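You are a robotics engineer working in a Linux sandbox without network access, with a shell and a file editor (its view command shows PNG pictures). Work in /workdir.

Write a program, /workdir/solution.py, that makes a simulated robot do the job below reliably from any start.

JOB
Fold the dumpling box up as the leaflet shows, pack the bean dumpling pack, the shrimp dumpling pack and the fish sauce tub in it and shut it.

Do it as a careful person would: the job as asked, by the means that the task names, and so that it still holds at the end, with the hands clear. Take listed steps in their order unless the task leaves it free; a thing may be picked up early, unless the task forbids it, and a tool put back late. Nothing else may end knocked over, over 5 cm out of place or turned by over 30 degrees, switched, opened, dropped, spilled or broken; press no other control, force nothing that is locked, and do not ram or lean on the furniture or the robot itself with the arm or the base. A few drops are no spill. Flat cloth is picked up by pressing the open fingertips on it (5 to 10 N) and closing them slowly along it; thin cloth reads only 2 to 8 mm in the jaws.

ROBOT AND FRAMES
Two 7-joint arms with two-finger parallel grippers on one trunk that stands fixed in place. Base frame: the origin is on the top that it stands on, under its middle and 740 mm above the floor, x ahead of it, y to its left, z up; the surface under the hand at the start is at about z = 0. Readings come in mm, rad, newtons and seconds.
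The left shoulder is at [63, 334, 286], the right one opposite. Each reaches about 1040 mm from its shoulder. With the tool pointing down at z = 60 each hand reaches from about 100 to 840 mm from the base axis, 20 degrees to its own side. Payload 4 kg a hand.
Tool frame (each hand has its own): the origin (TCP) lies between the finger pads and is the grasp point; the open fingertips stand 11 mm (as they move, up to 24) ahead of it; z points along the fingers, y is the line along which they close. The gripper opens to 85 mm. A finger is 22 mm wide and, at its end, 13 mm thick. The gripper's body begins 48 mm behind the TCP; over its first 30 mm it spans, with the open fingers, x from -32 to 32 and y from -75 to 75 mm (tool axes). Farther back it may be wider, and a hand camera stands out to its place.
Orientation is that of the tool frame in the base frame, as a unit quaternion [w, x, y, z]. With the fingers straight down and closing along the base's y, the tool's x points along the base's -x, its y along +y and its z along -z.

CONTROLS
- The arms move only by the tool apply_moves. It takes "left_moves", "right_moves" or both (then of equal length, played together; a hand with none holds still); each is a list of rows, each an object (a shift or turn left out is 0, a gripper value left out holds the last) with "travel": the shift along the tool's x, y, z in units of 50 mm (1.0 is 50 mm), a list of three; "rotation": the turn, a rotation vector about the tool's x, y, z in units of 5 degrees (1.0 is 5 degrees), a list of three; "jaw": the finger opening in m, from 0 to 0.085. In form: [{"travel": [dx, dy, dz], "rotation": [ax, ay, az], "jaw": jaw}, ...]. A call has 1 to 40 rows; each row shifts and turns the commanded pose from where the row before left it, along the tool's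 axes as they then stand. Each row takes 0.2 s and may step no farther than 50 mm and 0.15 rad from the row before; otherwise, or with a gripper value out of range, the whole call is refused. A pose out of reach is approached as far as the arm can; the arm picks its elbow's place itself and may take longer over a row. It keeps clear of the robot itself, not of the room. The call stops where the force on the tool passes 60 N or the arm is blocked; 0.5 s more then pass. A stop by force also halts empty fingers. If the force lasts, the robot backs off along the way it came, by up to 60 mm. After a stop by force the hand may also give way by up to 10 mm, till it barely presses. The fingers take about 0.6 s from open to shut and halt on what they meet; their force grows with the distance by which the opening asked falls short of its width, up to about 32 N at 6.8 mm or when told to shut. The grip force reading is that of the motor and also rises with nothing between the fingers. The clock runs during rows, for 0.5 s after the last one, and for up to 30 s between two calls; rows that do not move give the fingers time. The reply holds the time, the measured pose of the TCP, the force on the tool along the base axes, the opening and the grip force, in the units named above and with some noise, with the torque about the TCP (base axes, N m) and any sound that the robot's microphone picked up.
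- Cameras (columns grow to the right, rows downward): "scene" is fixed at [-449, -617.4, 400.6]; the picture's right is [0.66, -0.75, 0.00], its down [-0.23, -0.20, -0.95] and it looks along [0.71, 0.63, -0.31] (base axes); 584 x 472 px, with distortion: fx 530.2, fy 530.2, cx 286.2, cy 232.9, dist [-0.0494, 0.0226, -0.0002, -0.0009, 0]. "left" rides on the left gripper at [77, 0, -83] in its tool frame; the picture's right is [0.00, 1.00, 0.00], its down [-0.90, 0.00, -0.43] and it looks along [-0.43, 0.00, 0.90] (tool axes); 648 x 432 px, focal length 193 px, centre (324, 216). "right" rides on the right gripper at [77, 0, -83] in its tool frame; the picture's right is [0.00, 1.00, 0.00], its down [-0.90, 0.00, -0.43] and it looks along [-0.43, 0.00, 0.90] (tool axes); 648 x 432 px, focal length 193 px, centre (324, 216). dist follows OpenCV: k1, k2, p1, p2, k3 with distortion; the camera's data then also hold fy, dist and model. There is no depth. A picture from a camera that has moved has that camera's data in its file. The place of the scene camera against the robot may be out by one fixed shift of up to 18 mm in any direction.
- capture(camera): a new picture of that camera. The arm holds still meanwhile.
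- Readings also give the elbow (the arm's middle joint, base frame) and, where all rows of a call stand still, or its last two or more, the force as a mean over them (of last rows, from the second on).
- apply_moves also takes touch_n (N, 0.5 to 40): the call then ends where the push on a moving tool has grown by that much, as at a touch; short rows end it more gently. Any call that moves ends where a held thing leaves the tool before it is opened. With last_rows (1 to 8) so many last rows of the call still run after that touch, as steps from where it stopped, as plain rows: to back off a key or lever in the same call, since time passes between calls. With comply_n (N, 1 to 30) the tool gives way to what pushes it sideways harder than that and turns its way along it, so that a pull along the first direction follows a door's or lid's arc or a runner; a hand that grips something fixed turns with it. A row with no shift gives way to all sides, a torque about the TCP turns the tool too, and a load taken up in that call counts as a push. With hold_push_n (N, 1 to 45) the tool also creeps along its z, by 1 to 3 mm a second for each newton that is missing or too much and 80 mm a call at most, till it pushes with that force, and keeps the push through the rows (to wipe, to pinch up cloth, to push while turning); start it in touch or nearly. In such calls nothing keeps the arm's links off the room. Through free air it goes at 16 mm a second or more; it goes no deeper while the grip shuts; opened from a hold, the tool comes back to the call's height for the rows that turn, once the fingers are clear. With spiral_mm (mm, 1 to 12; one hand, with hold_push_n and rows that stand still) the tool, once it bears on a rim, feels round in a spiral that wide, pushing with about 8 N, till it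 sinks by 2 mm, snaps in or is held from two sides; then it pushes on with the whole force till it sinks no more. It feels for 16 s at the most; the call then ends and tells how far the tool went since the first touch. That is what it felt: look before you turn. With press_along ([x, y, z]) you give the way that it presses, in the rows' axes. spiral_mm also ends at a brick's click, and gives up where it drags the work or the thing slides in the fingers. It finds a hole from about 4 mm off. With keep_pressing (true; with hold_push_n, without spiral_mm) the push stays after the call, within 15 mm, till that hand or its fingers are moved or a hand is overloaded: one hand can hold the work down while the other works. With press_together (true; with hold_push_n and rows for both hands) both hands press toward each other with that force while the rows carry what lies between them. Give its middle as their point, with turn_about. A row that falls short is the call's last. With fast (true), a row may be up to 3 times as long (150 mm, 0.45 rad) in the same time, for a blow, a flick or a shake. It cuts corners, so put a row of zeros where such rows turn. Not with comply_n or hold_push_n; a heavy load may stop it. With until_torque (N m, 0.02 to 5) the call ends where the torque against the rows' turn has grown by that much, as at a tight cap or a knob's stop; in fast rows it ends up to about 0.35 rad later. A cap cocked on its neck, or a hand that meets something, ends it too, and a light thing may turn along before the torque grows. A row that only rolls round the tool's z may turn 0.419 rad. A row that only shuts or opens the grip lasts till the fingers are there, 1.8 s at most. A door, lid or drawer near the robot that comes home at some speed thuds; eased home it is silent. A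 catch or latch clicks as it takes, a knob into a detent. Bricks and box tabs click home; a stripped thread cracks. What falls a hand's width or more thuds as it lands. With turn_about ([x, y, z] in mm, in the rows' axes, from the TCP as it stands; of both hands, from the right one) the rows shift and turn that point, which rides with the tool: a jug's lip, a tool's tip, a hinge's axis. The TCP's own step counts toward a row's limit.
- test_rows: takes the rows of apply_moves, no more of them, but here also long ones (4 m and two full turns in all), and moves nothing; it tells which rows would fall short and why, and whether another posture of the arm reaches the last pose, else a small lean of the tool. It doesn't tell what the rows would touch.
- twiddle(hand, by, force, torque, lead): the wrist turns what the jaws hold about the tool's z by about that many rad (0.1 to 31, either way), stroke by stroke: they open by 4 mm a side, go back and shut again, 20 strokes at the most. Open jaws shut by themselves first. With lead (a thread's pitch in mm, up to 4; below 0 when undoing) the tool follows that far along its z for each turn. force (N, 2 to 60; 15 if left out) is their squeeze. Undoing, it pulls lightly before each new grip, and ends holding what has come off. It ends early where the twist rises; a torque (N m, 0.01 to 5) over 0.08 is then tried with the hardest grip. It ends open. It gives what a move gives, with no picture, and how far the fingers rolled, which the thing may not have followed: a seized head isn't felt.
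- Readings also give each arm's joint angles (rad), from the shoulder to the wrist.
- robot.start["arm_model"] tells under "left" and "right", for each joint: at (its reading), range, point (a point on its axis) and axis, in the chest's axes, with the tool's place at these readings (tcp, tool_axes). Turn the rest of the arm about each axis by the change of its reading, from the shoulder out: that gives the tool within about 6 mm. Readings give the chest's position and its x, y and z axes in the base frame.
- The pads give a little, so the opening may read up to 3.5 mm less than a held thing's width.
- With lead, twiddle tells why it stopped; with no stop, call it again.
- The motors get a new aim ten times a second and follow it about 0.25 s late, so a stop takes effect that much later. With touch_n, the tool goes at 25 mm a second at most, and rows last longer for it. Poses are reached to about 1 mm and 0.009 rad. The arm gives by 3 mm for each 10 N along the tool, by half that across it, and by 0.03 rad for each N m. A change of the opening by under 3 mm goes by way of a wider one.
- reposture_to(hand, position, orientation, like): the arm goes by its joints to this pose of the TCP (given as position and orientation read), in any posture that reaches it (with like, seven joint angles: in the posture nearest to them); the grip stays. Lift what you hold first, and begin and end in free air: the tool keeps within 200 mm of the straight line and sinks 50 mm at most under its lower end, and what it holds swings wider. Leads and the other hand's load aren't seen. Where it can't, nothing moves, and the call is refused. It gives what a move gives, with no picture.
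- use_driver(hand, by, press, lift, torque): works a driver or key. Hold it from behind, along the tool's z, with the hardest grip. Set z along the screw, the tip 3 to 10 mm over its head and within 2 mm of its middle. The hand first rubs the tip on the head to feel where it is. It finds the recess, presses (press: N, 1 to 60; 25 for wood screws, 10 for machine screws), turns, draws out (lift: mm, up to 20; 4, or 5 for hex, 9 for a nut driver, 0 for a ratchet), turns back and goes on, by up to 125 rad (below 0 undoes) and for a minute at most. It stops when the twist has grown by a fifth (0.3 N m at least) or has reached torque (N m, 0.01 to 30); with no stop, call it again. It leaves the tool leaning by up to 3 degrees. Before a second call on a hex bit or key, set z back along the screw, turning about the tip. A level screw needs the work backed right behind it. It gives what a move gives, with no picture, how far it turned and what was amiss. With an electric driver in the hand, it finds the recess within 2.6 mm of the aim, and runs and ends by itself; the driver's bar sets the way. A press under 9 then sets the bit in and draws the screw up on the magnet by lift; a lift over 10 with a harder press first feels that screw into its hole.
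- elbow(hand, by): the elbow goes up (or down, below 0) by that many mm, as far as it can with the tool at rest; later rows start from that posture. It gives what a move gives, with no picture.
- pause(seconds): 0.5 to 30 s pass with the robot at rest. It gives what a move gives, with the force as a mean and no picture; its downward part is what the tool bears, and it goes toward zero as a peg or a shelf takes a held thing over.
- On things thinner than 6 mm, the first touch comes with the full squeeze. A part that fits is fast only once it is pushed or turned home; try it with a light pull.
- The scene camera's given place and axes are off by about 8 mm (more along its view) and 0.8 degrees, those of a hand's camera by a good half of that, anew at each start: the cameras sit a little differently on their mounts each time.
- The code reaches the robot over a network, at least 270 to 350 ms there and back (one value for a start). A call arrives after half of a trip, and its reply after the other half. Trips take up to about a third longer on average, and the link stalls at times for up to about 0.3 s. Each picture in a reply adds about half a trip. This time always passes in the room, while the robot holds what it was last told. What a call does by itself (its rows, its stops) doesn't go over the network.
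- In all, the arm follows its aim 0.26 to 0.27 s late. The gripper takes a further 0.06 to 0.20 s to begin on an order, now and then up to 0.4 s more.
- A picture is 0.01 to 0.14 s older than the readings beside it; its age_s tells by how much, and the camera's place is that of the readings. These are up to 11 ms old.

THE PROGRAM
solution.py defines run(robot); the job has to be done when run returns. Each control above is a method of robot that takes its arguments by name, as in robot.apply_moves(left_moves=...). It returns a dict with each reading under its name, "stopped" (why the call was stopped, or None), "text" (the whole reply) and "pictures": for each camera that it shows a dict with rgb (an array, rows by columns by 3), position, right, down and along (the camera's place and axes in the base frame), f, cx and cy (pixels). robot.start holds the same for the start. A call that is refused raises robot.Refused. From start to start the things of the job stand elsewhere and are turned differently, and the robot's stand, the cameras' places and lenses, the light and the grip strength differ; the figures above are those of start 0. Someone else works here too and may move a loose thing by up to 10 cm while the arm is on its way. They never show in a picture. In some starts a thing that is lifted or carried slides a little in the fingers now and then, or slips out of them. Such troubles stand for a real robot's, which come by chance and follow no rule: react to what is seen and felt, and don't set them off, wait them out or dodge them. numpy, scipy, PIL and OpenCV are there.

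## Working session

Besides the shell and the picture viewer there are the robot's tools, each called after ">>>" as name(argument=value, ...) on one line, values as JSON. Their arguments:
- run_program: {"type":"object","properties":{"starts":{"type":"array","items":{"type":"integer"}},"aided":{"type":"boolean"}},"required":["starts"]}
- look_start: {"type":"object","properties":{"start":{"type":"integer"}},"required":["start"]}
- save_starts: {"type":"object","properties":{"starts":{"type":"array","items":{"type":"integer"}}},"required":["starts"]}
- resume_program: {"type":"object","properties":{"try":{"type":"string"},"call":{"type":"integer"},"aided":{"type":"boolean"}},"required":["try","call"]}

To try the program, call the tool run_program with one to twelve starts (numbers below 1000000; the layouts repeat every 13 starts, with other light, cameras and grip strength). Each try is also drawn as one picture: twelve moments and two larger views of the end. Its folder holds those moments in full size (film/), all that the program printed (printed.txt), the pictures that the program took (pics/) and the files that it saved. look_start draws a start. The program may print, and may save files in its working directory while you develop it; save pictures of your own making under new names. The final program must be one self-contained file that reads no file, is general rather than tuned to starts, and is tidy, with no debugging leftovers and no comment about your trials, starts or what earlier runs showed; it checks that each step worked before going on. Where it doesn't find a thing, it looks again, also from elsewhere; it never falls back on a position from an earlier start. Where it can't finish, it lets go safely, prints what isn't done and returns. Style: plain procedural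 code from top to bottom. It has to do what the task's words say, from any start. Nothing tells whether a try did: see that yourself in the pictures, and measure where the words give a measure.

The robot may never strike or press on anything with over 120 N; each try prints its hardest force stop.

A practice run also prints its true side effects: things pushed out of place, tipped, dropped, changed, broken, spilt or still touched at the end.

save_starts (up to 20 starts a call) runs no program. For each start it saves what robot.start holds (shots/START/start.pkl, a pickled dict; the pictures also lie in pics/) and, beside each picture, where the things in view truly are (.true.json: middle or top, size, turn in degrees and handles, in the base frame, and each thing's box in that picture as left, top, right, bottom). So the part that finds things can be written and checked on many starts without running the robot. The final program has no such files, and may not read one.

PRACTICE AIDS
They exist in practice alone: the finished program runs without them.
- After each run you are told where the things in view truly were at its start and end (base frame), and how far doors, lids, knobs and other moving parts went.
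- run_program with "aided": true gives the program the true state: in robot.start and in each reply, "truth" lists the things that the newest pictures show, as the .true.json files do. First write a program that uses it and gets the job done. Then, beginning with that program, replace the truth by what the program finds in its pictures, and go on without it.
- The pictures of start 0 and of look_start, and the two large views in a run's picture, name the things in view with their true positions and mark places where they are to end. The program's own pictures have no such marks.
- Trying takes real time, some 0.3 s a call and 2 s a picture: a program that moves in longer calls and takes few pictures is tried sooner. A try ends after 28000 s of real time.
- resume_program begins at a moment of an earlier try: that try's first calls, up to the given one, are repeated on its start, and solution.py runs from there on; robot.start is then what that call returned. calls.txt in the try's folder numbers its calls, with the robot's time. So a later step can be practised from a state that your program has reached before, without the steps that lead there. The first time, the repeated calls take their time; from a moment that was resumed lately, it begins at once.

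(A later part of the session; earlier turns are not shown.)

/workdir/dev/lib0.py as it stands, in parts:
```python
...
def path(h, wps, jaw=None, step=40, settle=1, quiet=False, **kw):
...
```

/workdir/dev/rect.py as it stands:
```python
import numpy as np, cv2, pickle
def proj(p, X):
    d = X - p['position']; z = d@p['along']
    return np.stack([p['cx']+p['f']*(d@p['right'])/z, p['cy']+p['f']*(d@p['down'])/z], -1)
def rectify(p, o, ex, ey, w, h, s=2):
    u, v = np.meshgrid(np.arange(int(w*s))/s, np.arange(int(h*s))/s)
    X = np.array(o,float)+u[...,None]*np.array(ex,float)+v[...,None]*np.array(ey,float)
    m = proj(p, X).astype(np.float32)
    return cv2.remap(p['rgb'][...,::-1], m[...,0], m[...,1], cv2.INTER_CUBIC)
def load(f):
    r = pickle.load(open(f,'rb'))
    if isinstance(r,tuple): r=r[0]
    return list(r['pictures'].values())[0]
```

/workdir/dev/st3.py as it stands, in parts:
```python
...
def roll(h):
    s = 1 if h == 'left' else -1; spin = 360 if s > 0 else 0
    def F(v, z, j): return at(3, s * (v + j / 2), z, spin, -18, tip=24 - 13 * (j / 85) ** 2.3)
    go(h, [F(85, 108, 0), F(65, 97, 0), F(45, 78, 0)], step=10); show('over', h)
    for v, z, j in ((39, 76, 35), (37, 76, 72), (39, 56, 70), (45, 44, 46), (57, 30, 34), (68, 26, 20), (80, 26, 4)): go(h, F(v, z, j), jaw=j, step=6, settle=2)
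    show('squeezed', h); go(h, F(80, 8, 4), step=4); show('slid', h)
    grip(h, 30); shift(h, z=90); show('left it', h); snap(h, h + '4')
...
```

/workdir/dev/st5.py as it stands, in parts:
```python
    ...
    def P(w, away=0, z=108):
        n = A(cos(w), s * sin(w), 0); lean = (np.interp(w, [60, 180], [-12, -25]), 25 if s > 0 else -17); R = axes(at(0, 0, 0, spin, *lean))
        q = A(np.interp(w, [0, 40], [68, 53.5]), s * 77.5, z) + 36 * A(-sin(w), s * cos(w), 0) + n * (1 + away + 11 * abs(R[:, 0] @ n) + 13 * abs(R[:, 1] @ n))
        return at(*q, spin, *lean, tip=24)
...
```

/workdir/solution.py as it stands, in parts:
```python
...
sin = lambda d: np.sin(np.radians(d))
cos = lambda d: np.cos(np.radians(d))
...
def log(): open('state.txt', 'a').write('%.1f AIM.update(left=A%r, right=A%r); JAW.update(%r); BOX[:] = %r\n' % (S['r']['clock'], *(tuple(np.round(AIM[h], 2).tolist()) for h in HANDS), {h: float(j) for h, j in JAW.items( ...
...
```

>>> run_program(starts=[2,3,11], aided=true)

```text
start 2: the program ran to its end; ended at 64 s after 19 calls; force stops 0; side effects: none; picture: runs/041_start2/film.png
truly, at the start (base frame, mm): dumpling box middle [70.0, 164.0, 1.0], turned -109.0 degrees; bean dumpling pack middle [114.0, -64.0, 9.0], turned -71.0 degrees; dumpling box inside top [74.0, 163.0, 2.0], turned -109.0 degrees; shrimp dumpling pack middle [121.0, -166.0, 9.0], turned -157.0 degrees; fish sauce tub middle [9.0, -230.0, 9.0], turned -99.0 degrees; leaflet middle [343.0, -206.0, 133.0], turned -90.0 degrees; dumpling box left lid wing middle [268.0, 206.0, 1.0], turned to 0.0 degrees (shut 90.0, open 0.0); dumpling box tuck flap middle [314.0, 82.0, 1.0], turned to -0.0 degrees (shut 90.0, open 0.0); dumpling box lid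 middle [235.0, 109.0, 1.0], turned to -0.0 degrees (shut 90.0, open 0.0); dumpling box left back ear middle [186.0, 238.0, 1.0], turned to 0.0 degrees (shut 90.0, open 0.0); dumpling box back wall middle [153.0, 136.0, 1.0], turned to -0.0 degrees (shut 90.0, open 0.0); dumpling box right lid wing middle [203.0, 11.0, 1.0], turned to 0.0 degrees (shut 90.0, open 0.0); dumpling box left outer wall middle [108.0, 278.0, 1.0], turned to -0.0 degrees (shut 90.0, open 0.0); dumpling box left wall top middle [120.0, 312.0, 1.0], turned to 0.0 degrees (shut 90.0, open 0.0); dumpling box left inner wall middle [131.0, 346.0, 1.0], turned to 0.0 degrees (shut 90.0, open 0.0); dumpling box right back ear middle [117.0, 35.0, 1.0], turned to 0.0 degrees (shut 90.0, open 0.0)
truly, at the end (base frame, mm): dumpling box middle [70.0, 164.0, 1.0], turned -109.0 degrees; bean dumpling pack middle [114.0, -64.0, 9.0], turned -71.0 degrees; dumpling box inside top [74.0, 163.0, 2.0], turned -109.0 degrees; shrimp dumpling pack middle [121.0, -166.0, 9.0], turned -157.0 degrees; fish sauce tub middle [9.0, -230.0, 9.0], turned -99.0 degrees; dumpling box lid middle [235.0, 109.0, 1.0], turned to -0.0 degrees (shut 90.0, open 0.0); dumpling box tuck flap middle [314.0, 82.0, 1.0], turned to -0.0 degrees (shut 90.0, open 0.0); dumpling box right lid wing middle [203.0, 11.0, 1.0], turned to 0.0 degrees (shut 90.0, open 0.0); dumpling box back wall middle [153.0, 136.0, 1.0], turned to -0.0 degrees (shut 90.0, open 0.0); dumpling box left lid wing middle [268.0, 206.0, 1.0], turned to 0.0 degrees (shut 90.0, open 0.0); dumpling box right back ear middle [117.0, 35.0, 1.0], turned to 0.0 degrees (shut 90.0, open 0.0); dumpling box left back ear middle [186.0, 238.0, 1.0], turned to 0.0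 degrees (shut 90.0, open 0.0); dumpling box right outer wall middle [32.0, 50.0, 1.0], turned to -0.0 degrees (shut 90.0, open 0.0); dumpling box left outer wall middle [108.0, 278.0, 1.0], turned to -0.0 degrees (shut 90.0, open 0.0); dumpling box left wall top middle [120.0, 312.0, 1.0], turned to 0.0 degrees (shut 90.0, open 0.0); dumpling box left inner wall middle [131.0, 346.0, 1.0], turned to 0.0 degrees (shut 90.0, open 0.0)
truly, parts that move: dumpling box left lid wing turns from 90 (shut) to 0 (open) degrees: 0 at the start, 0 to 0 on the way, 0 at the end; dumpling box tuck flap turns from 90 (shut) to 0 (open) degrees: -0 at the start, -0 to -0 on the way, -0 at the end; dumpling box lid turns from 90 (shut) to 0 (open) degrees: -0 at the start, -0 to -0 on the way, -0 at the end; dumpling box left back ear turns from 90 (shut) to 0 (open) degrees: 0 at the start, 0 to 0 on the way, 0 at the end; dumpling box back wall turns from 90 (shut) to 0 (open) degrees: -0 at the start, -0 to -0 on the way, -0 at the end; dumpling box right lid wing turns from 90 (shut) to 0 (open) degrees: 0 at the start, 0 to 0 on the way, 0 at the end; dumpling box left outer wall turns from 90 (shut) to 0 (open) degrees: -0 at the start, -0 to -0 on the way, -0 at the end; dumpling box left wall top turns from 90 (shut) to 0 (open) degrees: 0 at the start, 0 to 0 on the way, 0 at the end
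start t22 l [ 0.6  0.3 -0.4] [-0.23, -0.11, -0.11] r [0.3 0.4 0.3] [-0.11, 0.11, 0.11]
view t23 l [0.3 2.2 0.8] [-0.23, -0.11, -0.11] r [0.3 0.5 0.3] [-0.11, 0.11, 0.11]
view t28 l [ 0.7 -0.6  0.3] [0.0, 0.0, -0.16] r [0.3 0.4 0.3] [-0.11, 0.11, 0.11]
view t32 l [ 0.1 -0.4  0.7] [-0.23, 0.0, 0.11] r [0.3 0.4 0.3] [-0.11, 0.11, 0.11]
WRIST left [370. 390. 130. 360. -25.  15.] x 289 d 253..362
pre t44 l [ 0.2  0.5 -0.7] [0.03, 0.11, 0.11] r [0.3 0.4 0.3] [-0.11, 0.11, 0.11]
WRIST left [530. 390. 130. 360. -25.  15.] x 400 d 262..385
wall 450.29498644850935 [-1.2 -0.4 -0.2] stopped in row 7 (left hand): the force on the tool changed by as much as was asked; the commanded pose now lies on the row's line, as far along as the tool got
WRIST left [369.6 390.3 129.3 360.  -24.9  14.9] x 271 d 254..276
after t50 l [ 0.6 -1.6 -0.5] [-0.02, -0.1, 0.13] r [0.3 0.4 0.3] [-0.11, 0.11, 0.11]
WRIST left [200. -60. 220. 180.   0.   0.] x 300 d 253..481
items t56 l [ 3.7 -1.4  2.9] [-0.0, -0.11, 0.34] r [0.2 0.3 0.3] [-0.11, 0.11, 0.11]
back t60 l [ 1.1 -2.4  0.1] [-0.11, -0.11, 0.46] r [0.3 0.4 0.3] [-0.11, 0.11, 0.11]
right t64 l [ 1.1 -2.2  0. ] [-0.11, -0.11, 0.46] r [-2.4  1.  -2.3] [-0.11, 0.11, 0.11]

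start 3: the program ran to its end; ended at 65 s after 19 calls; force stops 0; side effects: none; picture: runs/041_start3/film.png
truly, at the start (base frame, mm): dumpling box middle [93.0, 164.0, 1.0], turned -108.0 degrees; bean dumpling pack middle [168.0, -77.0, 9.0], turned 36.0 degrees; shrimp dumpling pack middle [79.0, -206.0, 9.0], turned -174.0 degrees; fish sauce tub middle [215.0, 63.0, 11.0], turned 164.0 degrees; dumpling box tuck flap middle [337.0, 84.0, 1.0], turned to 0.0 degrees (shut 90.0, open 0.0); leaflet middle [371.0, -208.0, 133.0], turned -92.0 degrees; dumpling box right lid wing middle [227.0, 12.0, 1.0], turned to 0.0 degrees (shut 90.0, open 0.0); dumpling box lid middle [258.0, 110.0, 1.0], turned to 0.0 degrees (shut 90.0, open 0.0); dumpling box left lid wing middle [291.0, 208.0, 1.0], turned to 0.0 degrees (shut 90.0, open 0.0); dumpling box back wall middle [176.0, 137.0, 1.0], turned to -0.0 degrees (shut 90.0, open 0.0); dumpling box right back ear middle [141.0, 36.0, 1.0], turned to 0.0 degrees (shut 90.0, open 0.0); dumpling box left back ear middle [208.0, 239.0, 1.0], turned to 0.0 degrees (shut 90.0, open 0.0); dumpling box left inner wall middle [152.0, 347.0, 1.0], turned to 0.0 degrees (shut 90.0, open 0.0); dumpling box right outer wall middle [56.0, 50.0, 1.0], turned to 0.0 degrees (shut 90.0, open 0.0); dumpling box left wall top middle [141.0, 313.0, 1.0], turned to 0.0 degrees (shut 90.0, open 0.0); dumpling box right inner wall middle [33.0, -19.0, 1.0], turned to 0.0 degrees (shut 90.0, open 0.0)
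truly, at the end (base frame, mm): dumpling box middle [93.0, 164.0, 1.0], turned -108.0 degrees; bean dumpling pack middle [168.0, -77.0, 9.0], turned 36.0 degrees; dumpling box inside top [97.0, 163.0, 2.0], turned -108.0 degrees; shrimp dumpling pack middle [79.0, -206.0, 9.0], turned -174.0 degrees; fish sauce tub middle [215.0, 63.0, 11.0], turned 164.0 degrees; dumpling box lid middle [258.0, 110.0, 1.0], turned to 0.0 degrees (shut 90.0, open 0.0); dumpling box back wall middle [176.0, 137.0, 1.0], turned to -0.0 degrees (shut 90.0, open 0.0); dumpling box tuck flap middle [337.0, 84.0, 1.0], turned to 0.0 degrees (shut 90.0, open 0.0); dumpling box right lid wing middle [227.0, 12.0, 1.0], turned to 0.0 degrees (shut 90.0, open 0.0); dumpling box left lid wing middle [291.0, 208.0, 1.0], turned to 0.0 degrees (shut 90.0, open 0.0); dumpling box right back ear middle [141.0, 36.0, 1.0], turned to 0.0 degrees (shut 90.0, open 0.0); dumpling box left back ear middle [208.0, 239.0, 1.0], turned to 0.0 degrees (shut 90.0, open 0.0); dumpling box right outer wall middle [56.0, 50.0, 1.0], turned to 0.0 degrees (shut 90.0, open 0.0); dumpling box left outer wall middle [130.0, 278.0, 1.0], turned to -0.0 degrees (shut 90.0, open 0.0); dumpling box right wall top middle [44.0, 15.0, 1.0], turned to 0.0 degrees (shut 90.0, open 0.0); dumpling box left inner wall middle [152.0, 347.0, 1.0], turned to 0.0 degrees (shut 90.0, open 0.0)
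truly, parts that move: dumpling box tuck flap turns from 90 (shut) to 0 (open) degrees: 0 at the start, 0 to 0 on the way, 0 at the end; dumpling box right lid wing turns from 90 (shut) to 0 (open) degrees: 0 at the start, 0 to 0 on the way, 0 at the end; dumpling box lid turns from 90 (shut) to 0 (open) degrees: 0 at the start, 0 to 0 on the way, 0 at the end; dumpling box left lid wing turns from 90 (shut) to 0 (open) degrees: 0 at the start, 0 to 0 on the way, 0 at the end; dumpling box back wall turns from 90 (shut) to 0 (open) degrees: -0 at the start, -0 to -0 on the way, -0 at the end; dumpling box right back ear turns from 90 (shut) to 0 (open) degrees: 0 at the start, 0 to 0 on the way, 0 at the end; dumpling box left back ear turns from 90 (shut) to 0 (open) degrees: 0 at the start, 0 to 0 on the way, 0 at the end; dumpling box left inner wall turns from 90 (shut) to 0 (open) degrees: 0 at the start, 0 to 0 on the way, 0 at the end
start t22 l [ 0.1 -0.1 -0.1] [-0.23, 0.0, 0.23] r [-0.1  0.3 -0.5] [0.23, 0.11, 0.23]
view t24 l [ 0.1 -0.5  0.1] [-0.23, 0.0, 0.23] r [-0.1  0.3 -0.5] [0.23, 0.11, 0.23]
view t28 l [ 0.4 -1.7 -0.3] [0.16, -0.0, 0.08] r [-0.1  0.3 -0.5] [0.23, 0.11, 0.23]
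view t32 l [-1.1 -0.3  0.7] [0.0, -0.11, 0.0] r [-0.1  0.3 -0.5] [0.23, 0.11, 0.23]
WRIST left [370. 390. 130. 360. -25.  15.] x 289 d 253..362
pre t44 l [-0.3  0.5  0. ] [-0.23, -0.12, 0.2] r [-0.1  0.3 -0.5] [0.23, 0.11, 0.23]
WRIST left [530. 390. 130. 360. -25.  15.] x 400 d 262..385
wall 500.54082407650225 [-1.2  0.3  0.1] stopped in row 12 (left hand): the force on the tool changed by as much as was asked; the commanded pose now lies on the row's line, as far along as the tool got
after t51 l [-3.   0.8  0.1] [-0.09, -0.02, -0.14] r [-0.1  0.3 -0.5] [0.23, 0.11, 0.23]
items t57 l [-3.1  1.5  0.5] [-0.11, 0.11, 0.0] r [-0.2  0.2 -0.6] [0.23, 0.11, 0.23]
back t61 l [-2.5  1.4  2.3] [-0.11, 0.11, 0.0] r [-0.1  0.3 -0.5] [0.23, 0.11, 0.23]
right t65 l [-2.5  1.2  2.2] [-0.11, 0.11, 0.0] r [-2.3  1.3  1.5] [0.23, 0.11, 0.23]

start 11: the program ran to its end; ended at 64 s after 19 calls; force stops 0; side effects: none; picture: runs/041_start11/film.png
truly, at the start (base frame, mm): dumpling box middle [188.0, 205.0, 1.0], turned -79.0 degrees; bean dumpling pack middle [66.0, -217.0, 9.0], turned 157.0 degrees; dumpling box inside top [192.0, 206.0, 2.0], turned -79.0 degrees; shrimp dumpling pack middle [113.0, -58.0, 9.0], turned 48.0 degrees; fish sauce tub middle [206.0, -122.0, 9.0], turned 9.0 degrees; leaflet middle [394.0, -143.0, 133.0], turned -91.0 degrees; dumpling box right inner wall middle [225.0, 16.0, 1.0], turned to 0.0 degrees (shut 90.0, open 0.0); dumpling box right back ear middle [293.0, 116.0, 1.0], turned to 0.0 degrees (shut 90.0, open 0.0); dumpling box right lid wing middle [379.0, 137.0, 1.0], turned to 0.0 degrees (shut 90.0, open 0.0); dumpling box right wall top middle [218.0, 51.0, 1.0], turned to 0.0 degrees (shut 90.0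, open 0.0); dumpling box right outer wall middle [211.0, 87.0, 1.0], turned to -0.0 degrees (shut 90.0, open 0.0); dumpling box tuck flap middle [441.0, 253.0, 1.0], turned to -0.0 degrees (shut 90.0, open 0.0); dumpling box left lid wing middle [340.0, 339.0, 1.0], turned to 0.0 degrees (shut 90.0, open 0.0); dumpling box lid middle [359.0, 238.0, 1.0], turned to -0.0 degrees (shut 90.0, open 0.0); dumpling box left back ear middle [252.0, 326.0, 1.0], turned to 0.0 degrees (shut 90.0, open 0.0); dumpling box back wall middle [274.0, 221.0, 1.0], turned to -0.0 degrees (shut 90.0, open 0.0)
truly, at the end (base frame, mm): dumpling box middle [188.0, 205.0, 1.0], turned -79.0 degrees; bean dumpling pack middle [66.0, -217.0, 9.0], turned 157.0 degrees; dumpling box inside top [192.0, 206.0, 2.0], turned -79.0 degrees; shrimp dumpling pack middle [113.0, -58.0, 9.0], turned 48.0 degrees; fish sauce tub middle [206.0, -122.0, 9.0], turned 9.0 degrees; dumpling box right outer wall middle [211.0, 87.0, 1.0], turned to -0.0 degrees (shut 90.0, open 0.0); dumpling box right back ear middle [293.0, 116.0, 1.0], turned to 0.0 degrees (shut 90.0, open 0.0); dumpling box right wall top middle [218.0, 51.0, 1.0], turned to 0.0 degrees (shut 90.0, open 0.0); dumpling box right inner wall middle [225.0, 16.0, 1.0], turned to 0.0 degrees (shut 90.0, open 0.0); dumpling box right front ear middle [124.0, 83.0, 1.0], turned to -0.0 degrees (shut 90.0, open 0.0); dumpling box back wall middle [274.0, 221.0, 1.0], turned to -0.0 degrees (shut 90.0, open 0.0); dumpling box right lid wing middle [379.0, 137.0, 1.0], turned to 0.0 degrees (shut 90.0, open 0.0); dumpling box left lid wing middle [340.0, 339.0, 1.0], turned to 0.0 degrees (shut 90.0, open 0.0); dumpling box front wall middle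 [103.0, 188.0, 1.0], turned to 0.0 degrees (shut 90.0, open 0.0); dumpling box left back ear middle [252.0, 326.0, 1.0], turned to 0.0 degrees (shut 90.0, open 0.0); dumpling box lid middle [359.0, 238.0, 1.0], turned to -0.0 degrees (shut 90.0, open 0.0)
truly, parts that move: dumpling box right inner wall turns from 90 (shut) to 0 (open) degrees: 0 at the start, 0 to 0 on the way, 0 at the end; dumpling box right back ear turns from 90 (shut) to 0 (open) degrees: 0 at the start, 0 to 0 on the way, 0 at the end; dumpling box right lid wing turns from 90 (shut) to 0 (open) degrees: 0 at the start, 0 to 0 on the way, 0 at the end; dumpling box right wall top turns from 90 (shut) to 0 (open) degrees: 0 at the start, 0 to 0 on the way, 0 at the end; dumpling box right outer wall turns from 90 (shut) to 0 (open) degrees: -0 at the start, -0 to -0 on the way, -0 at the end; dumpling box tuck flap turns from 90 (shut) to 0 (open) degrees: -0 at the start, -0 to -0 on the way, -0 at the end; dumpling box left lid wing turns from 90 (shut) to 0 (open) degrees: 0 at the start, 0 to 0 on the way, 0 at the end; dumpling box lid turns from 90 (shut) to 0 (open) degrees: -0 at the start, -0 to -0 on the way, -0 at the end
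start t20 l [0.2 0.4 0.3] [-0.23, 0.11, 0.11] r [-0.2 -0.5  0.3] [0.11, -0.23, 0.34]
view t22 l [-0.9 -0.4  0.7] [-0.34, 0.11, 0.11] r [-0.2 -0.4  0.3] [0.11, -0.23, 0.34]
view t26 l [-0.1  0.2  0.3] [0.08, 0.08, -0.16] r [-0.2 -0.5  0.3] [0.11, -0.23, 0.34]
view t30 l [ 0.1 -1.2  0. ] [0.23, 0.11, 0.0] r [-0.1 -0.5  0.3] [0.11, -0.23, 0.34]
WRIST left [370. 390. 130. 360. -25.  15.] x 289 d 253..362
pre t42 l [-0.9  0.3 -0.7] [-0.02, 0.03, 0.35] r [-0.2 -0.5  0.3] [0.11, -0.23, 0.34]
WRIST left [530. 390. 130. 360. -25.  15.] x 400 d 262..385
wall 500.6962653810175 [-1.2 -0.4 -0.1] stopped in row 12 (left hand): the force on the tool changed by as much as was asked; the commanded pose now lies on the row's line, as far along as the tool got
after t50 l [-0.2 -1.   3. ] [0.09, 0.02, 0.14] r [-0.1 -0.5  0.3] [0.11, -0.23, 0.34]
items t56 l [ 1.3 -4.   1.8] [-0.23, 0.0, -0.11] r [-0.2 -0.6  0.3] [0.11, -0.23, 0.34]
back t60 l [-0.5 -1.5  3.6] [-0.23, 0.0, 0.0] r [-0.1 -0.4  0.3] [0.11, -0.23, 0.34]
right t64 l [-0.5 -1.6  3.6] [-0.23, 0.0, 0.0] r [-2.1 -0.6 -1. ] [0.11, -0.23, 0.34]
```

```bash
cd /workdir; cat > dev/v.py <<'E'
import sys,glob,pickle,cv2,numpy as np
def load(d,n):
    r=pickle.load(open(glob.glob(f'/workdir/runs/{d}')[0]+f'/{n}.pkl','rb')); return list(r[0]['pictures'].values())[0], r[0].get('truth')
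def sheet(ims,c,f='a'):
    ims=list(ims)
    while len(ims)%c: ims.append(ims[0]*0)
    cv2.imwrite(f'/workdir/tmp/{f}.png',np.vstack([np.hstack(ims[i:i+c]) for i in range(0,len(ims),c)]))
E
python3 - <<'E'
import sys; sys.path.insert(0,'dev')
from v import *
sheet([cv2.resize(load(f'041_start{s}',n)[0]['rgb'][...,::-1],(432,288)) for s in (2,3,11) for n in ('a0','a1','a2','i0')],4)
E
```

```text
(no output)
```

View /workdir/tmp/a.png

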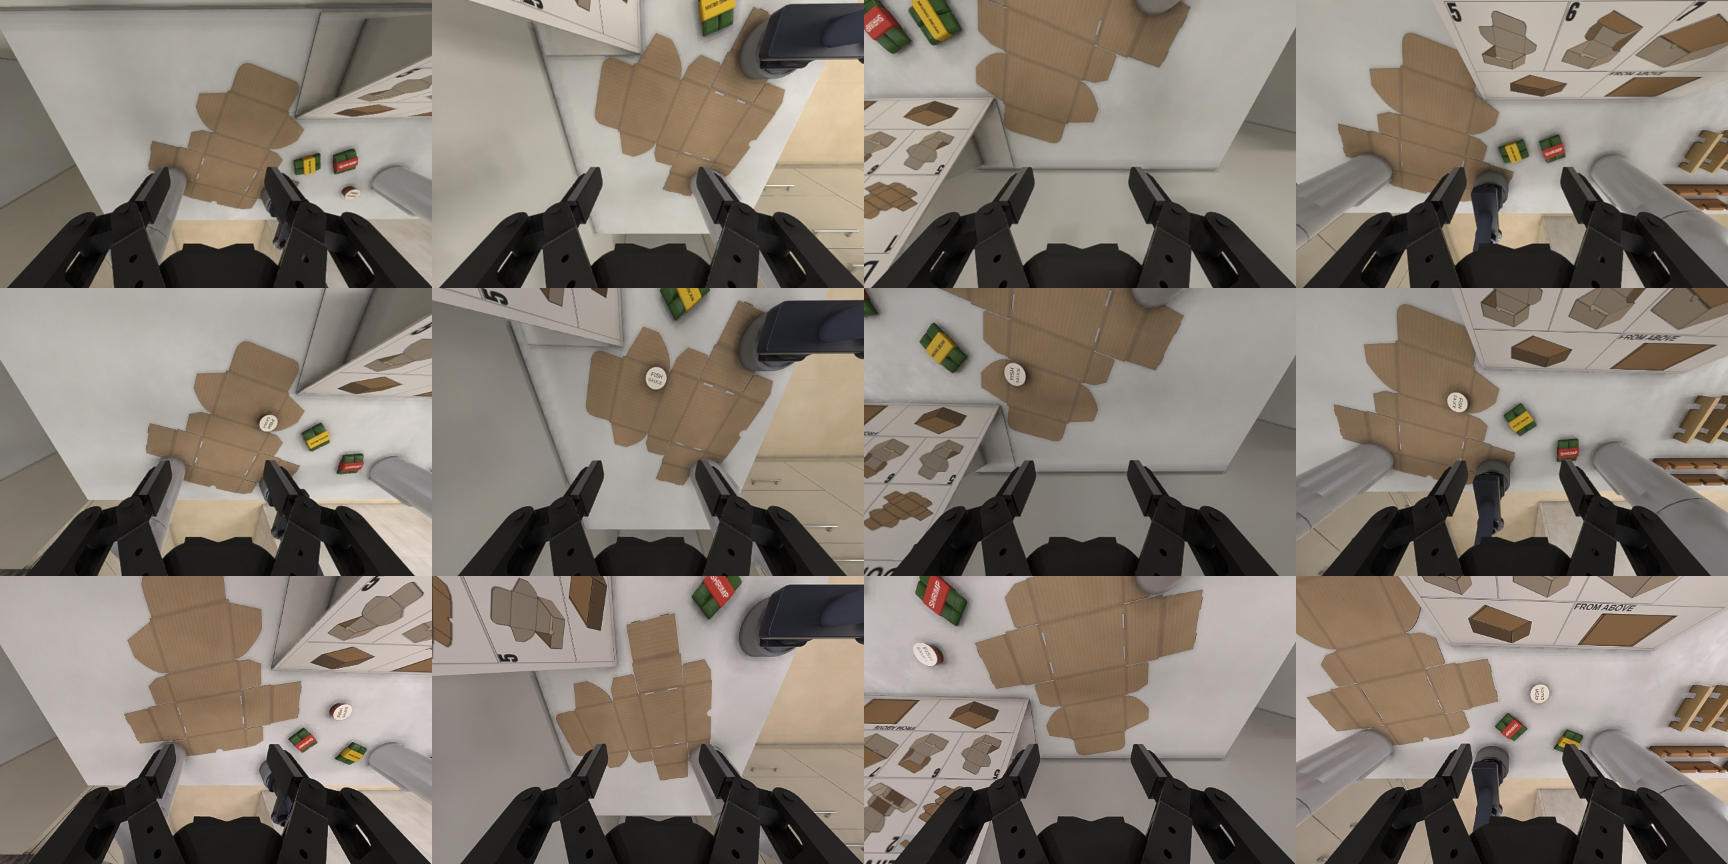

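```bash
cd /workdir; python3 - <<'E'
import sys; sys.path.insert(0,'dev')
from v import *
from rect import rectify
import numpy as np
out=[]
for s,n in ((11,'a0'),(3,'a1')):
    p,T=load(f'041_start{s}',n); b=[t for t in T if t['name']=='dumpling box'][0]; a=np.radians(b['yaw']+90)
    eu=np.array([np.cos(a),np.sin(a),0]); ev=np.array([-np.sin(a),np.cos(a),0])
    o=np.array([*b['centre'][:2],1.7])-135*eu+240*ev
    im=rectify(p,o,eu,-ev,440,480,1.9)
    for u in range(-120,301,20): cv2.line(im,(int((u+135)*1.9),0),(int((u+135)*1.9),8),(0,0,255)); cv2.putText(im,str(u),(int((u+135)*1.9)-12,20),0,0.35,(0,0,255))
    for v in range(-220,221,20): cv2.line(im,(0,int((240-v)*1.9)),(8,int((240-v)*1.9)),(0,0,255)); cv2.putText(im,str(v),(9,int((240-v)*1.9)+4),0,0.35,(0,0,255))
    out.append(im)
sheet(out,2)
for s in (2,3,11):
    p,T=load(f'041_start{s}','a0'); x=p['rgb'].astype(float)+8
    l=np.log(x); c=np.stack([l[...,0]-l[...,2], l[...,1]-(l[...,0]+l[...,2])/2],-1); m=np.median(c[x.min(2)>70],0); print(s,m)
    b=[t for t in T if t['name']=='dumpling box'][0]['box']; q=(c-m)[b[1]+15:b[3]-15,b[0]+15:b[2]-15].reshape(-1,2); print(np.percentile(q,[5,50,95],axis=0).round(2).tolist(), ((c-m)[20:80,100:200]).std((0,1)))
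E
```

```text
2 [0.08365003 0.01554529]Traceback (most recent call last):
  File "<stdin>", line 18, in <module>
KeyError: 'box'
```

View /workdir/tmp/a.png

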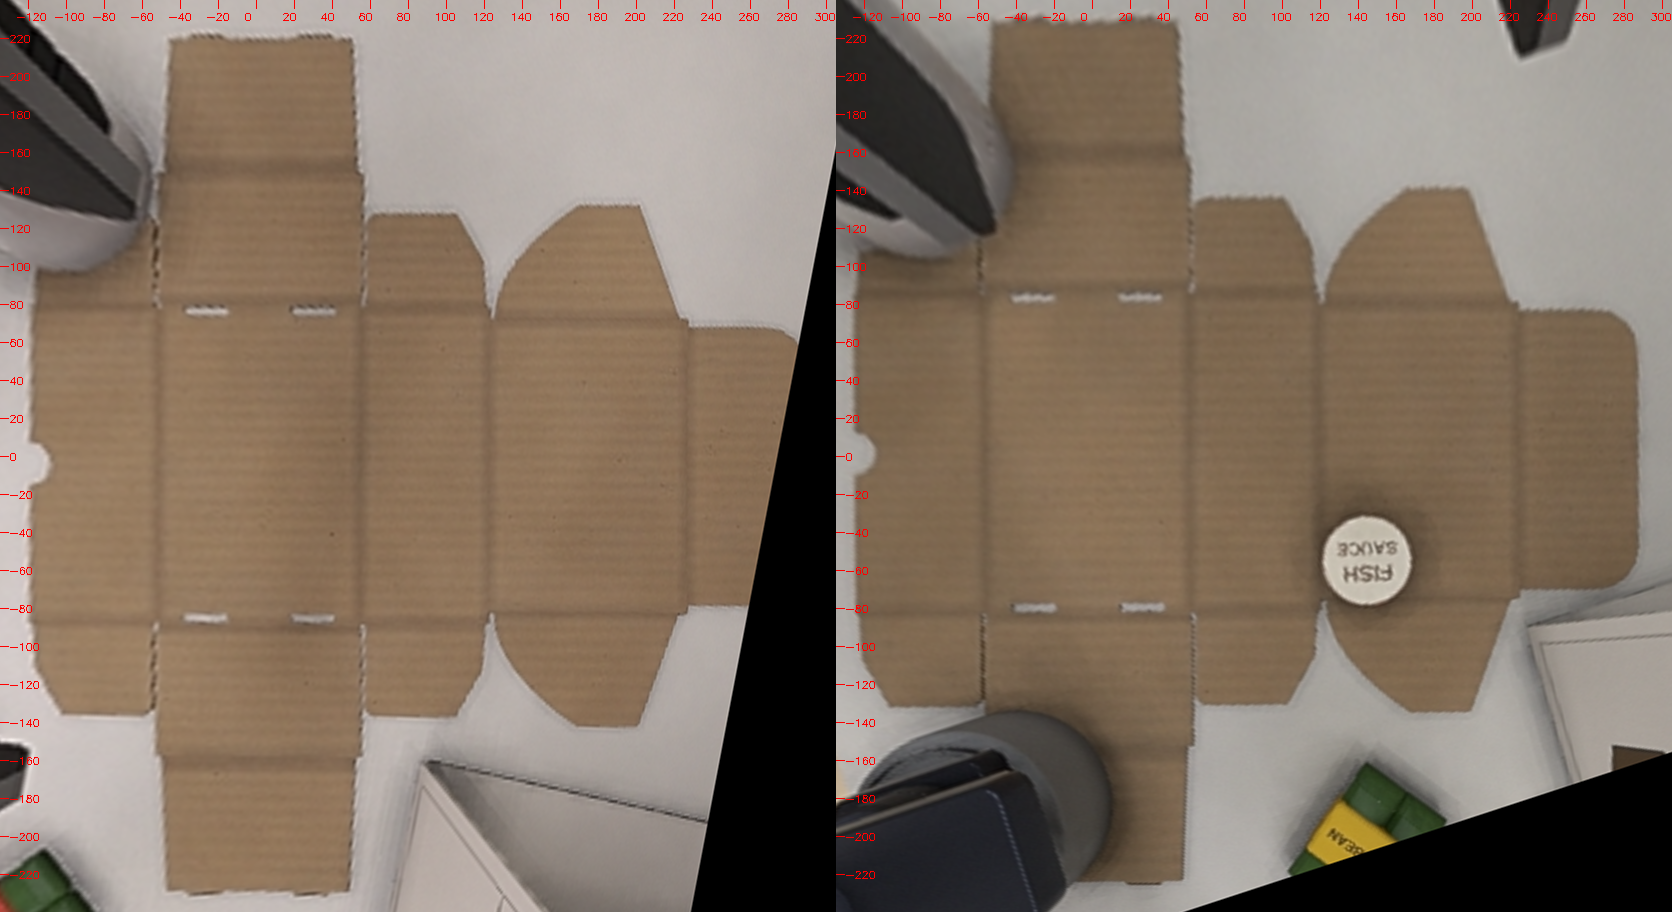

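```bash
cd /workdir; mkdir -p src; cat > src/a_head.py <<'E'
"""Folds the dumpling box, packs it and shuts it.

The wall behind the table serves as a third hand: the box is folded against it.
Lengths are in mm and angles in degrees. A hand's pose is [x, y, z, spin, lean x, lean y]: spin is the turn about
the upright (0: camera toward -x) and the lean is that of the wrist. Places on the box are (u, v, z), from the
middle of its floor, with u toward the lid and v to the left.
"""
import cv2
import numpy as np
from scipy.ndimage import map_coordinates
from scipy.optimize import least_squares
from scipy.spatial.transform import Rotation

SIGN = {'left': 1, 'right': -1}
OTHER = {'left': 'right', 'right': 'left'}
ITEMS = {'bean dumpling pack': (70, 54), 'shrimp dumpling pack': (70, 54), 'fish sauce tub': (44, 44)}
ITEM_HEIGHT = 18

STATE = {}           # the robot, its last reply and the wall's x
AIM = {}             # each hand's commanded pose
BOX = np.zeros(3)    # the box's x, y and turn
FOLDS = {}           # the angle of each panel that has been folded
MOUNT = np.zeros(6)  # how the left camera is off its given place and axes


def vec(*values):
    return np.array(values, float)


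def sin(angle):
    return np.sin(np.radians(angle))


def cos(angle):
    return np.cos(np.radians(angle))


def turn(angle):
    return np.array([[cos(angle), -sin(angle)], [sin(angle), cos(angle)]])


def rotation(*vector):
    return Rotation.from_rotvec(np.radians(vector)).as_matrix()


def wrap(angle, period=360):
    return (angle + period / 2) % period - period / 2


def require(condition, fault):
    if not condition:
        raise RuntimeError(fault)
E
cat > src/c_vision.py <<'E'


# ---------------------------------------------------------------- shapes

def rectangle(u0, u1, v0, v1):
    return [(u0, v0), (u1, v0), (u1, v1), (u0, v1)]


def blank_panels():
    """The flat blank: for each panel its parent, a point on its crease, the way outward from it and its outline."""
    panels = {'floor': (None, (0, 0), (1, 0), rectangle(-53.5, 53.5, -85.5, 85.5)),
              'front wall': ('floor', (-53.5, 0), (-1, 0), rectangle(-121.5, -53.5, -83.3, 83.3)),
              'back wall': ('floor', (53.5, 0), (1, 0), rectangle(53.5, 121.5, -83.3, 83.3)),
              'lid': ('back wall', (121.5, 0), (1, 0), rectangle(121.5, 226, -77.5, 77.5)),
              'tuck flap': ('lid', (226, 0), (1, 0), [(226, -72.5), (271, -72.5), (283, -67), (288, -55),
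                                                      (288, 55), (283, 67), (271, 72.5), (226, 72.5)])}
    ear = [(55, 83.3), (119.5, 83.3), (118.5, 104), (103, 131.5), (55, 131.5)]
    wing = [(123.5, 77.5), (131, 98), (146, 119), (167, 137.5), (199.5, 137.5), (221.5, 77.5)]
    inner = [(-51, 156), (51, 156), (48, 225.5), (-48, 225.5)]
    for side, s in SIGN.items():
        for name, parent, crease, outline in (('front ear', 'front wall', 83.3, np.multiply(ear, [-1, 1])),
                                              ('back ear', 'back wall', 83.3, ear), ('wing', 'lid', 77.5, wing),
                                              ('wall', 'floor', 85.5, rectangle(-53.5, 53.5, 85.5, 156)),
                                              ('inner wall', side + ' wall', 156, inner)):
            panels[f'{side} {name}'] = (parent, (0, s * crease), (0, s), np.multiply(outline, [1, s]))
    return panels


def box_faces(folds):
    """The panels in space, in the box's frame, with the given ones folded up."""
    frames, faces = {None: (np.eye(3), vec(0, 0, 1.5))}, []
    for name, (parent, crease, out, outline) in blank_panels().items():
        axes, origin = frames[parent]
        bend = rotation(*(folds.get(name, 0) * vec(out[1], -out[0], 0)))
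        crease = vec(*crease, 0)
        axes, origin = frames[name] = axes @ bend, origin + axes @ (crease - bend @ crease)
        faces.append(np.c_[outline, np.zeros(len(outline))] @ axes.T + origin)
    return faces


def pack_faces(length, width):
    top, foot = (np.c_[rectangle(-length / 2, length / 2, -width / 2, width / 2), [z] * 4] for z in (ITEM_HEIGHT - 2, 2))
    return [top] + [np.array([top[i], top[i - 1], foot[i - 1], foot[i]]) for i in range(4)]


def placed(points, place):
    return np.c_[points[:, :2] @ turn(place[2]).T + place[:2], points[:, 2]]


# ---------------------------------------------------------------- pictures

def make_view(picture, hand):
    """Sorts a picture's pixels by colour, with the grey of the table and the wall as white point."""
    rgb = cv2.GaussianBlur(picture['rgb'].astype(np.float32), (0, 0), 0.7) + 6
    red, green, blue = np.log(rgb).transpose(2, 0, 1)
    warm, leafy = red - blue, green - (red + blue) / 2
    bright = rgb.min(2) > np.percentile(rgb.min(2), 45)
    grey = bright & (warm <= np.percentile(warm[bright], 70))
    warm, leafy = warm - np.median(warm[grey]), leafy - np.median(leafy[grey])
    light = rgb.mean(2) / np.median(rgb.mean(2)[grey])
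    lit = light > 0.22
    yellow, scarlet = lit & (warm > 0.8) & (leafy > 0.25), lit & (warm > 0.7) & (leafy < -0.3)
    pack = (light > 0.12) & (leafy > 0.2) | yellow | scarlet
    card = (light > 0.17) & (warm > 0.24) & (warm < 1.1) & (abs(leafy) < 0.16)
    return {'origin': np.array(picture['position'], float), 'f': picture['f'], 'centre': vec(picture['cx'], picture['cy']),
            'axes': np.array([picture['right'], picture['down'], picture['along']], float),
            'mount': MOUNT if hand == 'left' else np.zeros(6), 'light': light, 'card': card, 'pack': pack,
            'plain': (light > 0.42) & ~card & ~pack, 'bean dumpling pack': yellow, 'shrimp dumpling pack': scarlet}


def project(view, points, mount=None):
    mount = view['mount'] if mount is None else mount
    ray = ((points - view['origin']) @ view['axes'].T - mount[:3]) @ rotation(*mount[3:])
    return view['centre'] + view['f'] * ray[..., :2] / np.maximum(ray[..., 2:], 5)


def sample(image, pixels):
    return map_coordinates(image.astype(np.float32), [pixels[..., 1], pixels[..., 0]], order=1)


def from_above(view, image, xs, ys, z):
    """The image as it lies on the level plane at height z, with x along the rows' index and y along the columns'."""
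    return sample(image, project(view, np.stack(np.broadcast_arrays(xs[:, None], ys, z), -1)))


def silhouette(view, faces, place, scale=1):
    canvas = np.zeros(np.array(view['card'].shape) // scale, np.uint8)
    pixels = (project(view, placed(np.vstack(faces), place)) + 0.5) / scale - 0.5
    for corners in np.split(np.round(8 * pixels).astype(np.int32), np.cumsum([len(face) for face in faces])[:-1]):
        cv2.fillConvexPoly(canvas, corners, 1, shift=3)
    return canvas


def search(view, faces, colour, guess, reach, step):
    """Tries a grid of places and gives the one whose silhouette best covers that colour."""
    votes = view[colour].astype(np.float32) - view['plain']
    votes = cv2.resize(votes, None, fx=0.25, fy=0.25, interpolation=cv2.INTER_AREA)
    grid = np.meshgrid(*(np.arange(-r, r + 1, s) for r, s in zip(reach, step)))
    places = np.stack(grid, -1).reshape(-1, 3) + guess
    return max(places, key=lambda place: cv2.sumElems(votes * silhouette(view, faces, place, 4))[0])


def outline_points(view, faces, place):
    """Points on the faces' edges that lie on the silhouette, where the picture's colours are clear."""
    points = np.vstack([np.linspace(a, b, 2 + int(np.linalg.norm(b - a) / 4))
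                        for face in faces for a, b in zip(face, np.roll(face, 1, 0))])
    pixels = project(view, placed(points, place))
    shape = cv2.morphologyEx(silhouette(view, faces, place), cv2.MORPH_CLOSE, np.ones((5, 5)))
    clear = cv2.erode((view['light'] > 0.3).astype(np.uint8) | view['pack'], np.ones((5, 5)), borderValue=0)
    return points[(sample(cv2.distanceTransform(shape, cv2.DIST_L2, 3), pixels) < 1.6) & (sample(clear, pixels) > 0.5)]


def fit(views, faces, colour, place, calibrate=False):
    """Lays the outline on that colour's edge. Gives the place and the share of the outline that was found."""
    masks = [cv2.morphologyEx(view[colour].astype(np.uint8), cv2.MORPH_CLOSE, np.ones((3, 3))) for view in views]
    gaps = [cv2.distanceTransform(1 - mask, cv2.DIST_L2, 5) - cv2.distanceTransform(mask, cv2.DIST_L2, 5) + mask - 0.5
            for mask in masks]
    guess = np.r_[place, 0, MOUNT[:6 * calibrate]]
    for slack in (4, 1.5, 0.7):
        points = [outline_points(view, faces, guess[:3]) for view in views]
        if sum(map(len, points)) < 20:
            return guess[:3], 0

        def misses(p):
            mount = p[4:] if calibrate else None
            return np.concatenate([sample(gap, project(view, placed(on, p), mount)) - p[3]
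                                   for view, gap, on in zip(views, gaps, points)])

        def costs(p):
            return np.r_[slack * np.arctan(misses(p) / slack), 6 * p[3], p[4:7] / 3, p[7:] * 3]

        guess = least_squares(costs, guess, jac=lambda p: slopes(costs, p), max_nfev=25).x
    if calibrate:
        MOUNT[:] = guess[4:]
    return guess[:3], np.mean(abs(misses(guess)) < 1.5)


def slopes(function, at_values):
    steps = 0.1 * np.eye(len(at_values))
    return np.transpose([(function(at_values + step) - function(at_values - step)) / 0.2 for step in steps])


def spot_box(view, guess, reach=(112, 112, 30)):
    """The box's place as folded so far, or None. It is searched for more widely where it isn't at the guess."""
    faces = box_faces(FOLDS)
    place, share = fit([view], faces, 'card', guess)
    if share < 0.75:
        wide = search(view, faces, 'card', guess, reach, (16, 16, 10))
        place, share = max((place, share), fit([view], faces, 'card', wide), key=lambda found: found[1])
    return place if share > 0.5 else None


def spot_pack(view, name, xs, ys):
    """A pack is told by its band's colour; its outline then gives its place."""
    band = cv2.blur(from_above(view, view[name], xs, ys, ITEM_HEIGHT), (13, 13))
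    wrapper = cv2.blur(from_above(view, view['pack'] & ~view[name], xs, ys, ITEM_HEIGHT), (35, 35))
    i, j = np.unravel_index(np.argmax(band * (wrapper > 0.12)), band.shape)
    if band[i, j] < 0.35 or wrapper[i, j] <= 0.12:
        return None
    faces = pack_faces(*ITEMS[name])
    guess = search(view, faces, 'pack', vec(xs[i], ys[j], 0), (18, 18, 90), (6, 6, 10))
    place, share = fit([view], faces, 'pack', guess)
    return place if share > 0.45 else None


def spot_tub(view, xs, ys, z=ITEM_HEIGHT):
    """The tub's lid is a bright, lettered disc with a darker ring all round it."""
    light = from_above(view, view['light'], xs, ys, z)
    pitch, radius = xs[1] - xs[0], ITEMS['fish sauce tub'][0] / 2

    def shifted(r, angle):
        shift = np.float32([[1, 0, -r * sin(angle) / pitch], [0, 1, -r * cos(angle) / pitch]])
        return cv2.warpAffine(light, shift, light.shape[::-1])

    rims = np.array([shifted(radius - 3, angle) for angle in range(0, 360, 20)])
    rings = np.array([shifted(radius + 3, angle) for angle in range(0, 360, 20)])
    drops = np.sort(np.minimum((rims - rings) / np.maximum(rims, 0.5), 0.3), 0)
    score = (drops[1:9].mean(0) + drops.mean(0)) / 2 * (rims.min(0) > 0.6 * rims.max(0)) * (rims.mean(0) > 0.6)
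    i, j = np.unravel_index(np.argmax(score), score.shape)
    near = score[max(i - 3, 0):i + 4, max(j - 3, 0):j + 4] > 0.9 * score[i, j]
    if score[i, j] < 0.1:
        return None
    di, dj = np.argwhere(near).mean(0)
    return vec(xs[max(i - 3, 0)] + pitch * di, ys[max(j - 3, 0)] + pitch * dj, 0)


def spot_items(view, x_range=(-90, 420), y_range=(-420, 480)):
    xs, ys = np.arange(*x_range, 2.0), np.arange(*y_range, 2.0)
    places = {name: spot_tub(view, xs, ys) if 'tub' in name else spot_pack(view, name, xs, ys) for name in ITEMS}
    return {name: place for name, place in places.items() if place is not None}
E
cat > dev/tv.py <<'E'
import sys,time; sys.path.insert(0,'/workdir/dev')
from v import *
exec(open('/workdir/src/a_head.py').read()); exec(open('/workdir/src/c_vision.py').read())
np.set_printoptions(precision=1,suppress=True,linewidth=200)
def tr(T,n):
    for t in T or []:
        if t['name']==n: return vec(*t['centre'][:2],wrap(t['yaw']+90*(n=='dumpling box')))
def paint(p,view,faces=None,place=None):
    im=p['rgb'][...,::-1].copy()
    m=np.zeros_like(im); m[view['card']]=(0,128,255); m[view['pack']]=(0,200,0); m[view['plain']]=(200,200,200); m[view['bean dumpling pack']]=(0,255,255); m[view['shrimp dumpling pack']]=(0,0,255)
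    if faces is not None:
        for x,y in project(view,placed(outline_points(view,faces,place),place)): cv2.circle(m,(int(round(x)),int(round(y))),1,(255,0,0),-1)
    return m
E
python3 - <<'E'
exec(open('/workdir/dev/tv.py').read())
ims=[]
for s in (2,3,11):
    MOUNT[:]=0; P=[load(f'041_start{s}',n) for n in ('a0','a1','a2','i0')]; V=[make_view(p,'left') for p,_ in P]; T=P[0][1]; t=time.time()
    pl=spot_box(V[0],vec(150,190,0),(144,144,60)); print(s,'first',pl-tr(T,'dumpling box'),time.time()-t)
    pl,sh=fit(V[:3],box_faces({}),'card',pl,True); print(' cal',pl-tr(T,'dumpling box'),sh,MOUNT.round(2).tolist(),time.time()-t)
    for v,(p,TT) in zip(V,P):
        q,sh=fit([v],box_faces({}),'card',pl); t=time.time(); it=spot_items(v)
        print('  ',q-tr(T,'dumpling box'),round(sh,2),{n[0]:(x-(tr(T+TT,n))).round(1).tolist() for n,x in it.items()},round(time.time()-t,1))
        ims.append(cv2.resize(paint(p,v,box_faces({}),pl),(432,288),interpolation=cv2.INTER_AREA))
sheet(ims,4)
E
```

```text
2 first [ 2.5 -2.9  0.8] 2.8505215644836426
 cal [0.2 0.2 0.3] 0.9126559714795008 [-0.31, 2.13, 3.11, 0.03, -0.26, 0.4] 4.0608367919921875
   [0.1 0.3 0.3] 0.85 {'b': [9.1, 3.9, 74.4], 's': [8.3, 10.6, 187.9], 'f': [104.0, 232.0, 99.0]} 1.4
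   [ 0.  -0.   0.3] 0.91 {'b': [0.1, -6.4, -12.9], 'f': [90.7, 226.6, 99.0]} 0.5
   [0.  0.5 0.2] 0.98 {'b': [-10.5, -2.8, 89.8], 's': [-2.9, 2.5, 180.2]} 1.0
   [0.6 0.5 0.3] 0.77 {'b': [-0.7, -0.2, -0.3], 's': [6.6, 2.3, 181.0], 'f': [-78.0, 318.0, 99.0]} 1.2
3 first [-3.8 -3.7  0.3] 2.386310338973999
 cal [ 0.3 -0.8 -0. ] 0.9072249589490968 [-0.57, -3.55, -0.6, 0.07, -0.25, 0.29] 3.5290300846099854
   [ 0.3 -0.6 -0.1] 0.88 {'b': [6.1, 6.6, 6.2], 's': [13.8, 7.7, 191.2], 'f': [-1.0, -1.0, -164.0]} 1.4
   [ 0.3 -0.7 -0. ] 0.91 {'b': [10.9, -4.3, -91.5], 'f': [0.4, -0.4, -164.0]} 0.7
   [ 0.2 -0.9 -0. ] 0.94 {'f': [0.8, -1.2, -164.0]} 0.7
   [ 0.2 -0.2 -0.1] 0.81 {'b': [3.6, 2.9, -1.6], 'f': [-0.3, 0.8, -164.0]} 1.3
11 first [ 2.  -4.  -0.2] 0.28441762924194336
 cal [ 1.1  0.  -0.1] 0.9608294930875576 [-4.64, -0.43, -1.34, -0.26, 0.08, -0.13] 2.5302534103393555
   [ 1.1  0.  -0.1] 0.96 {'b': [3.7, 9.3, -77.4], 's': [6.1, 6.6, 3.3], 'f': [1.3, 0.7, -9.0]} 0.9
   [ 1.2 -0.  -0.1] 0.94 {'s': [-0.1, -1.4, 3.8], 'f': [-143.0, 73.0, -9.0]} 0.5
   [ 1.1  0.2 -0.1] 0.96 {'f': [1.0, 1.0, -9.0]} 0.5
   [ 0.5  0.2 -0.1] 0.86 {'s': [5.7, 3.6, -4.3], 'f': [0.7, 0.7, -9.0]} 0.9
```

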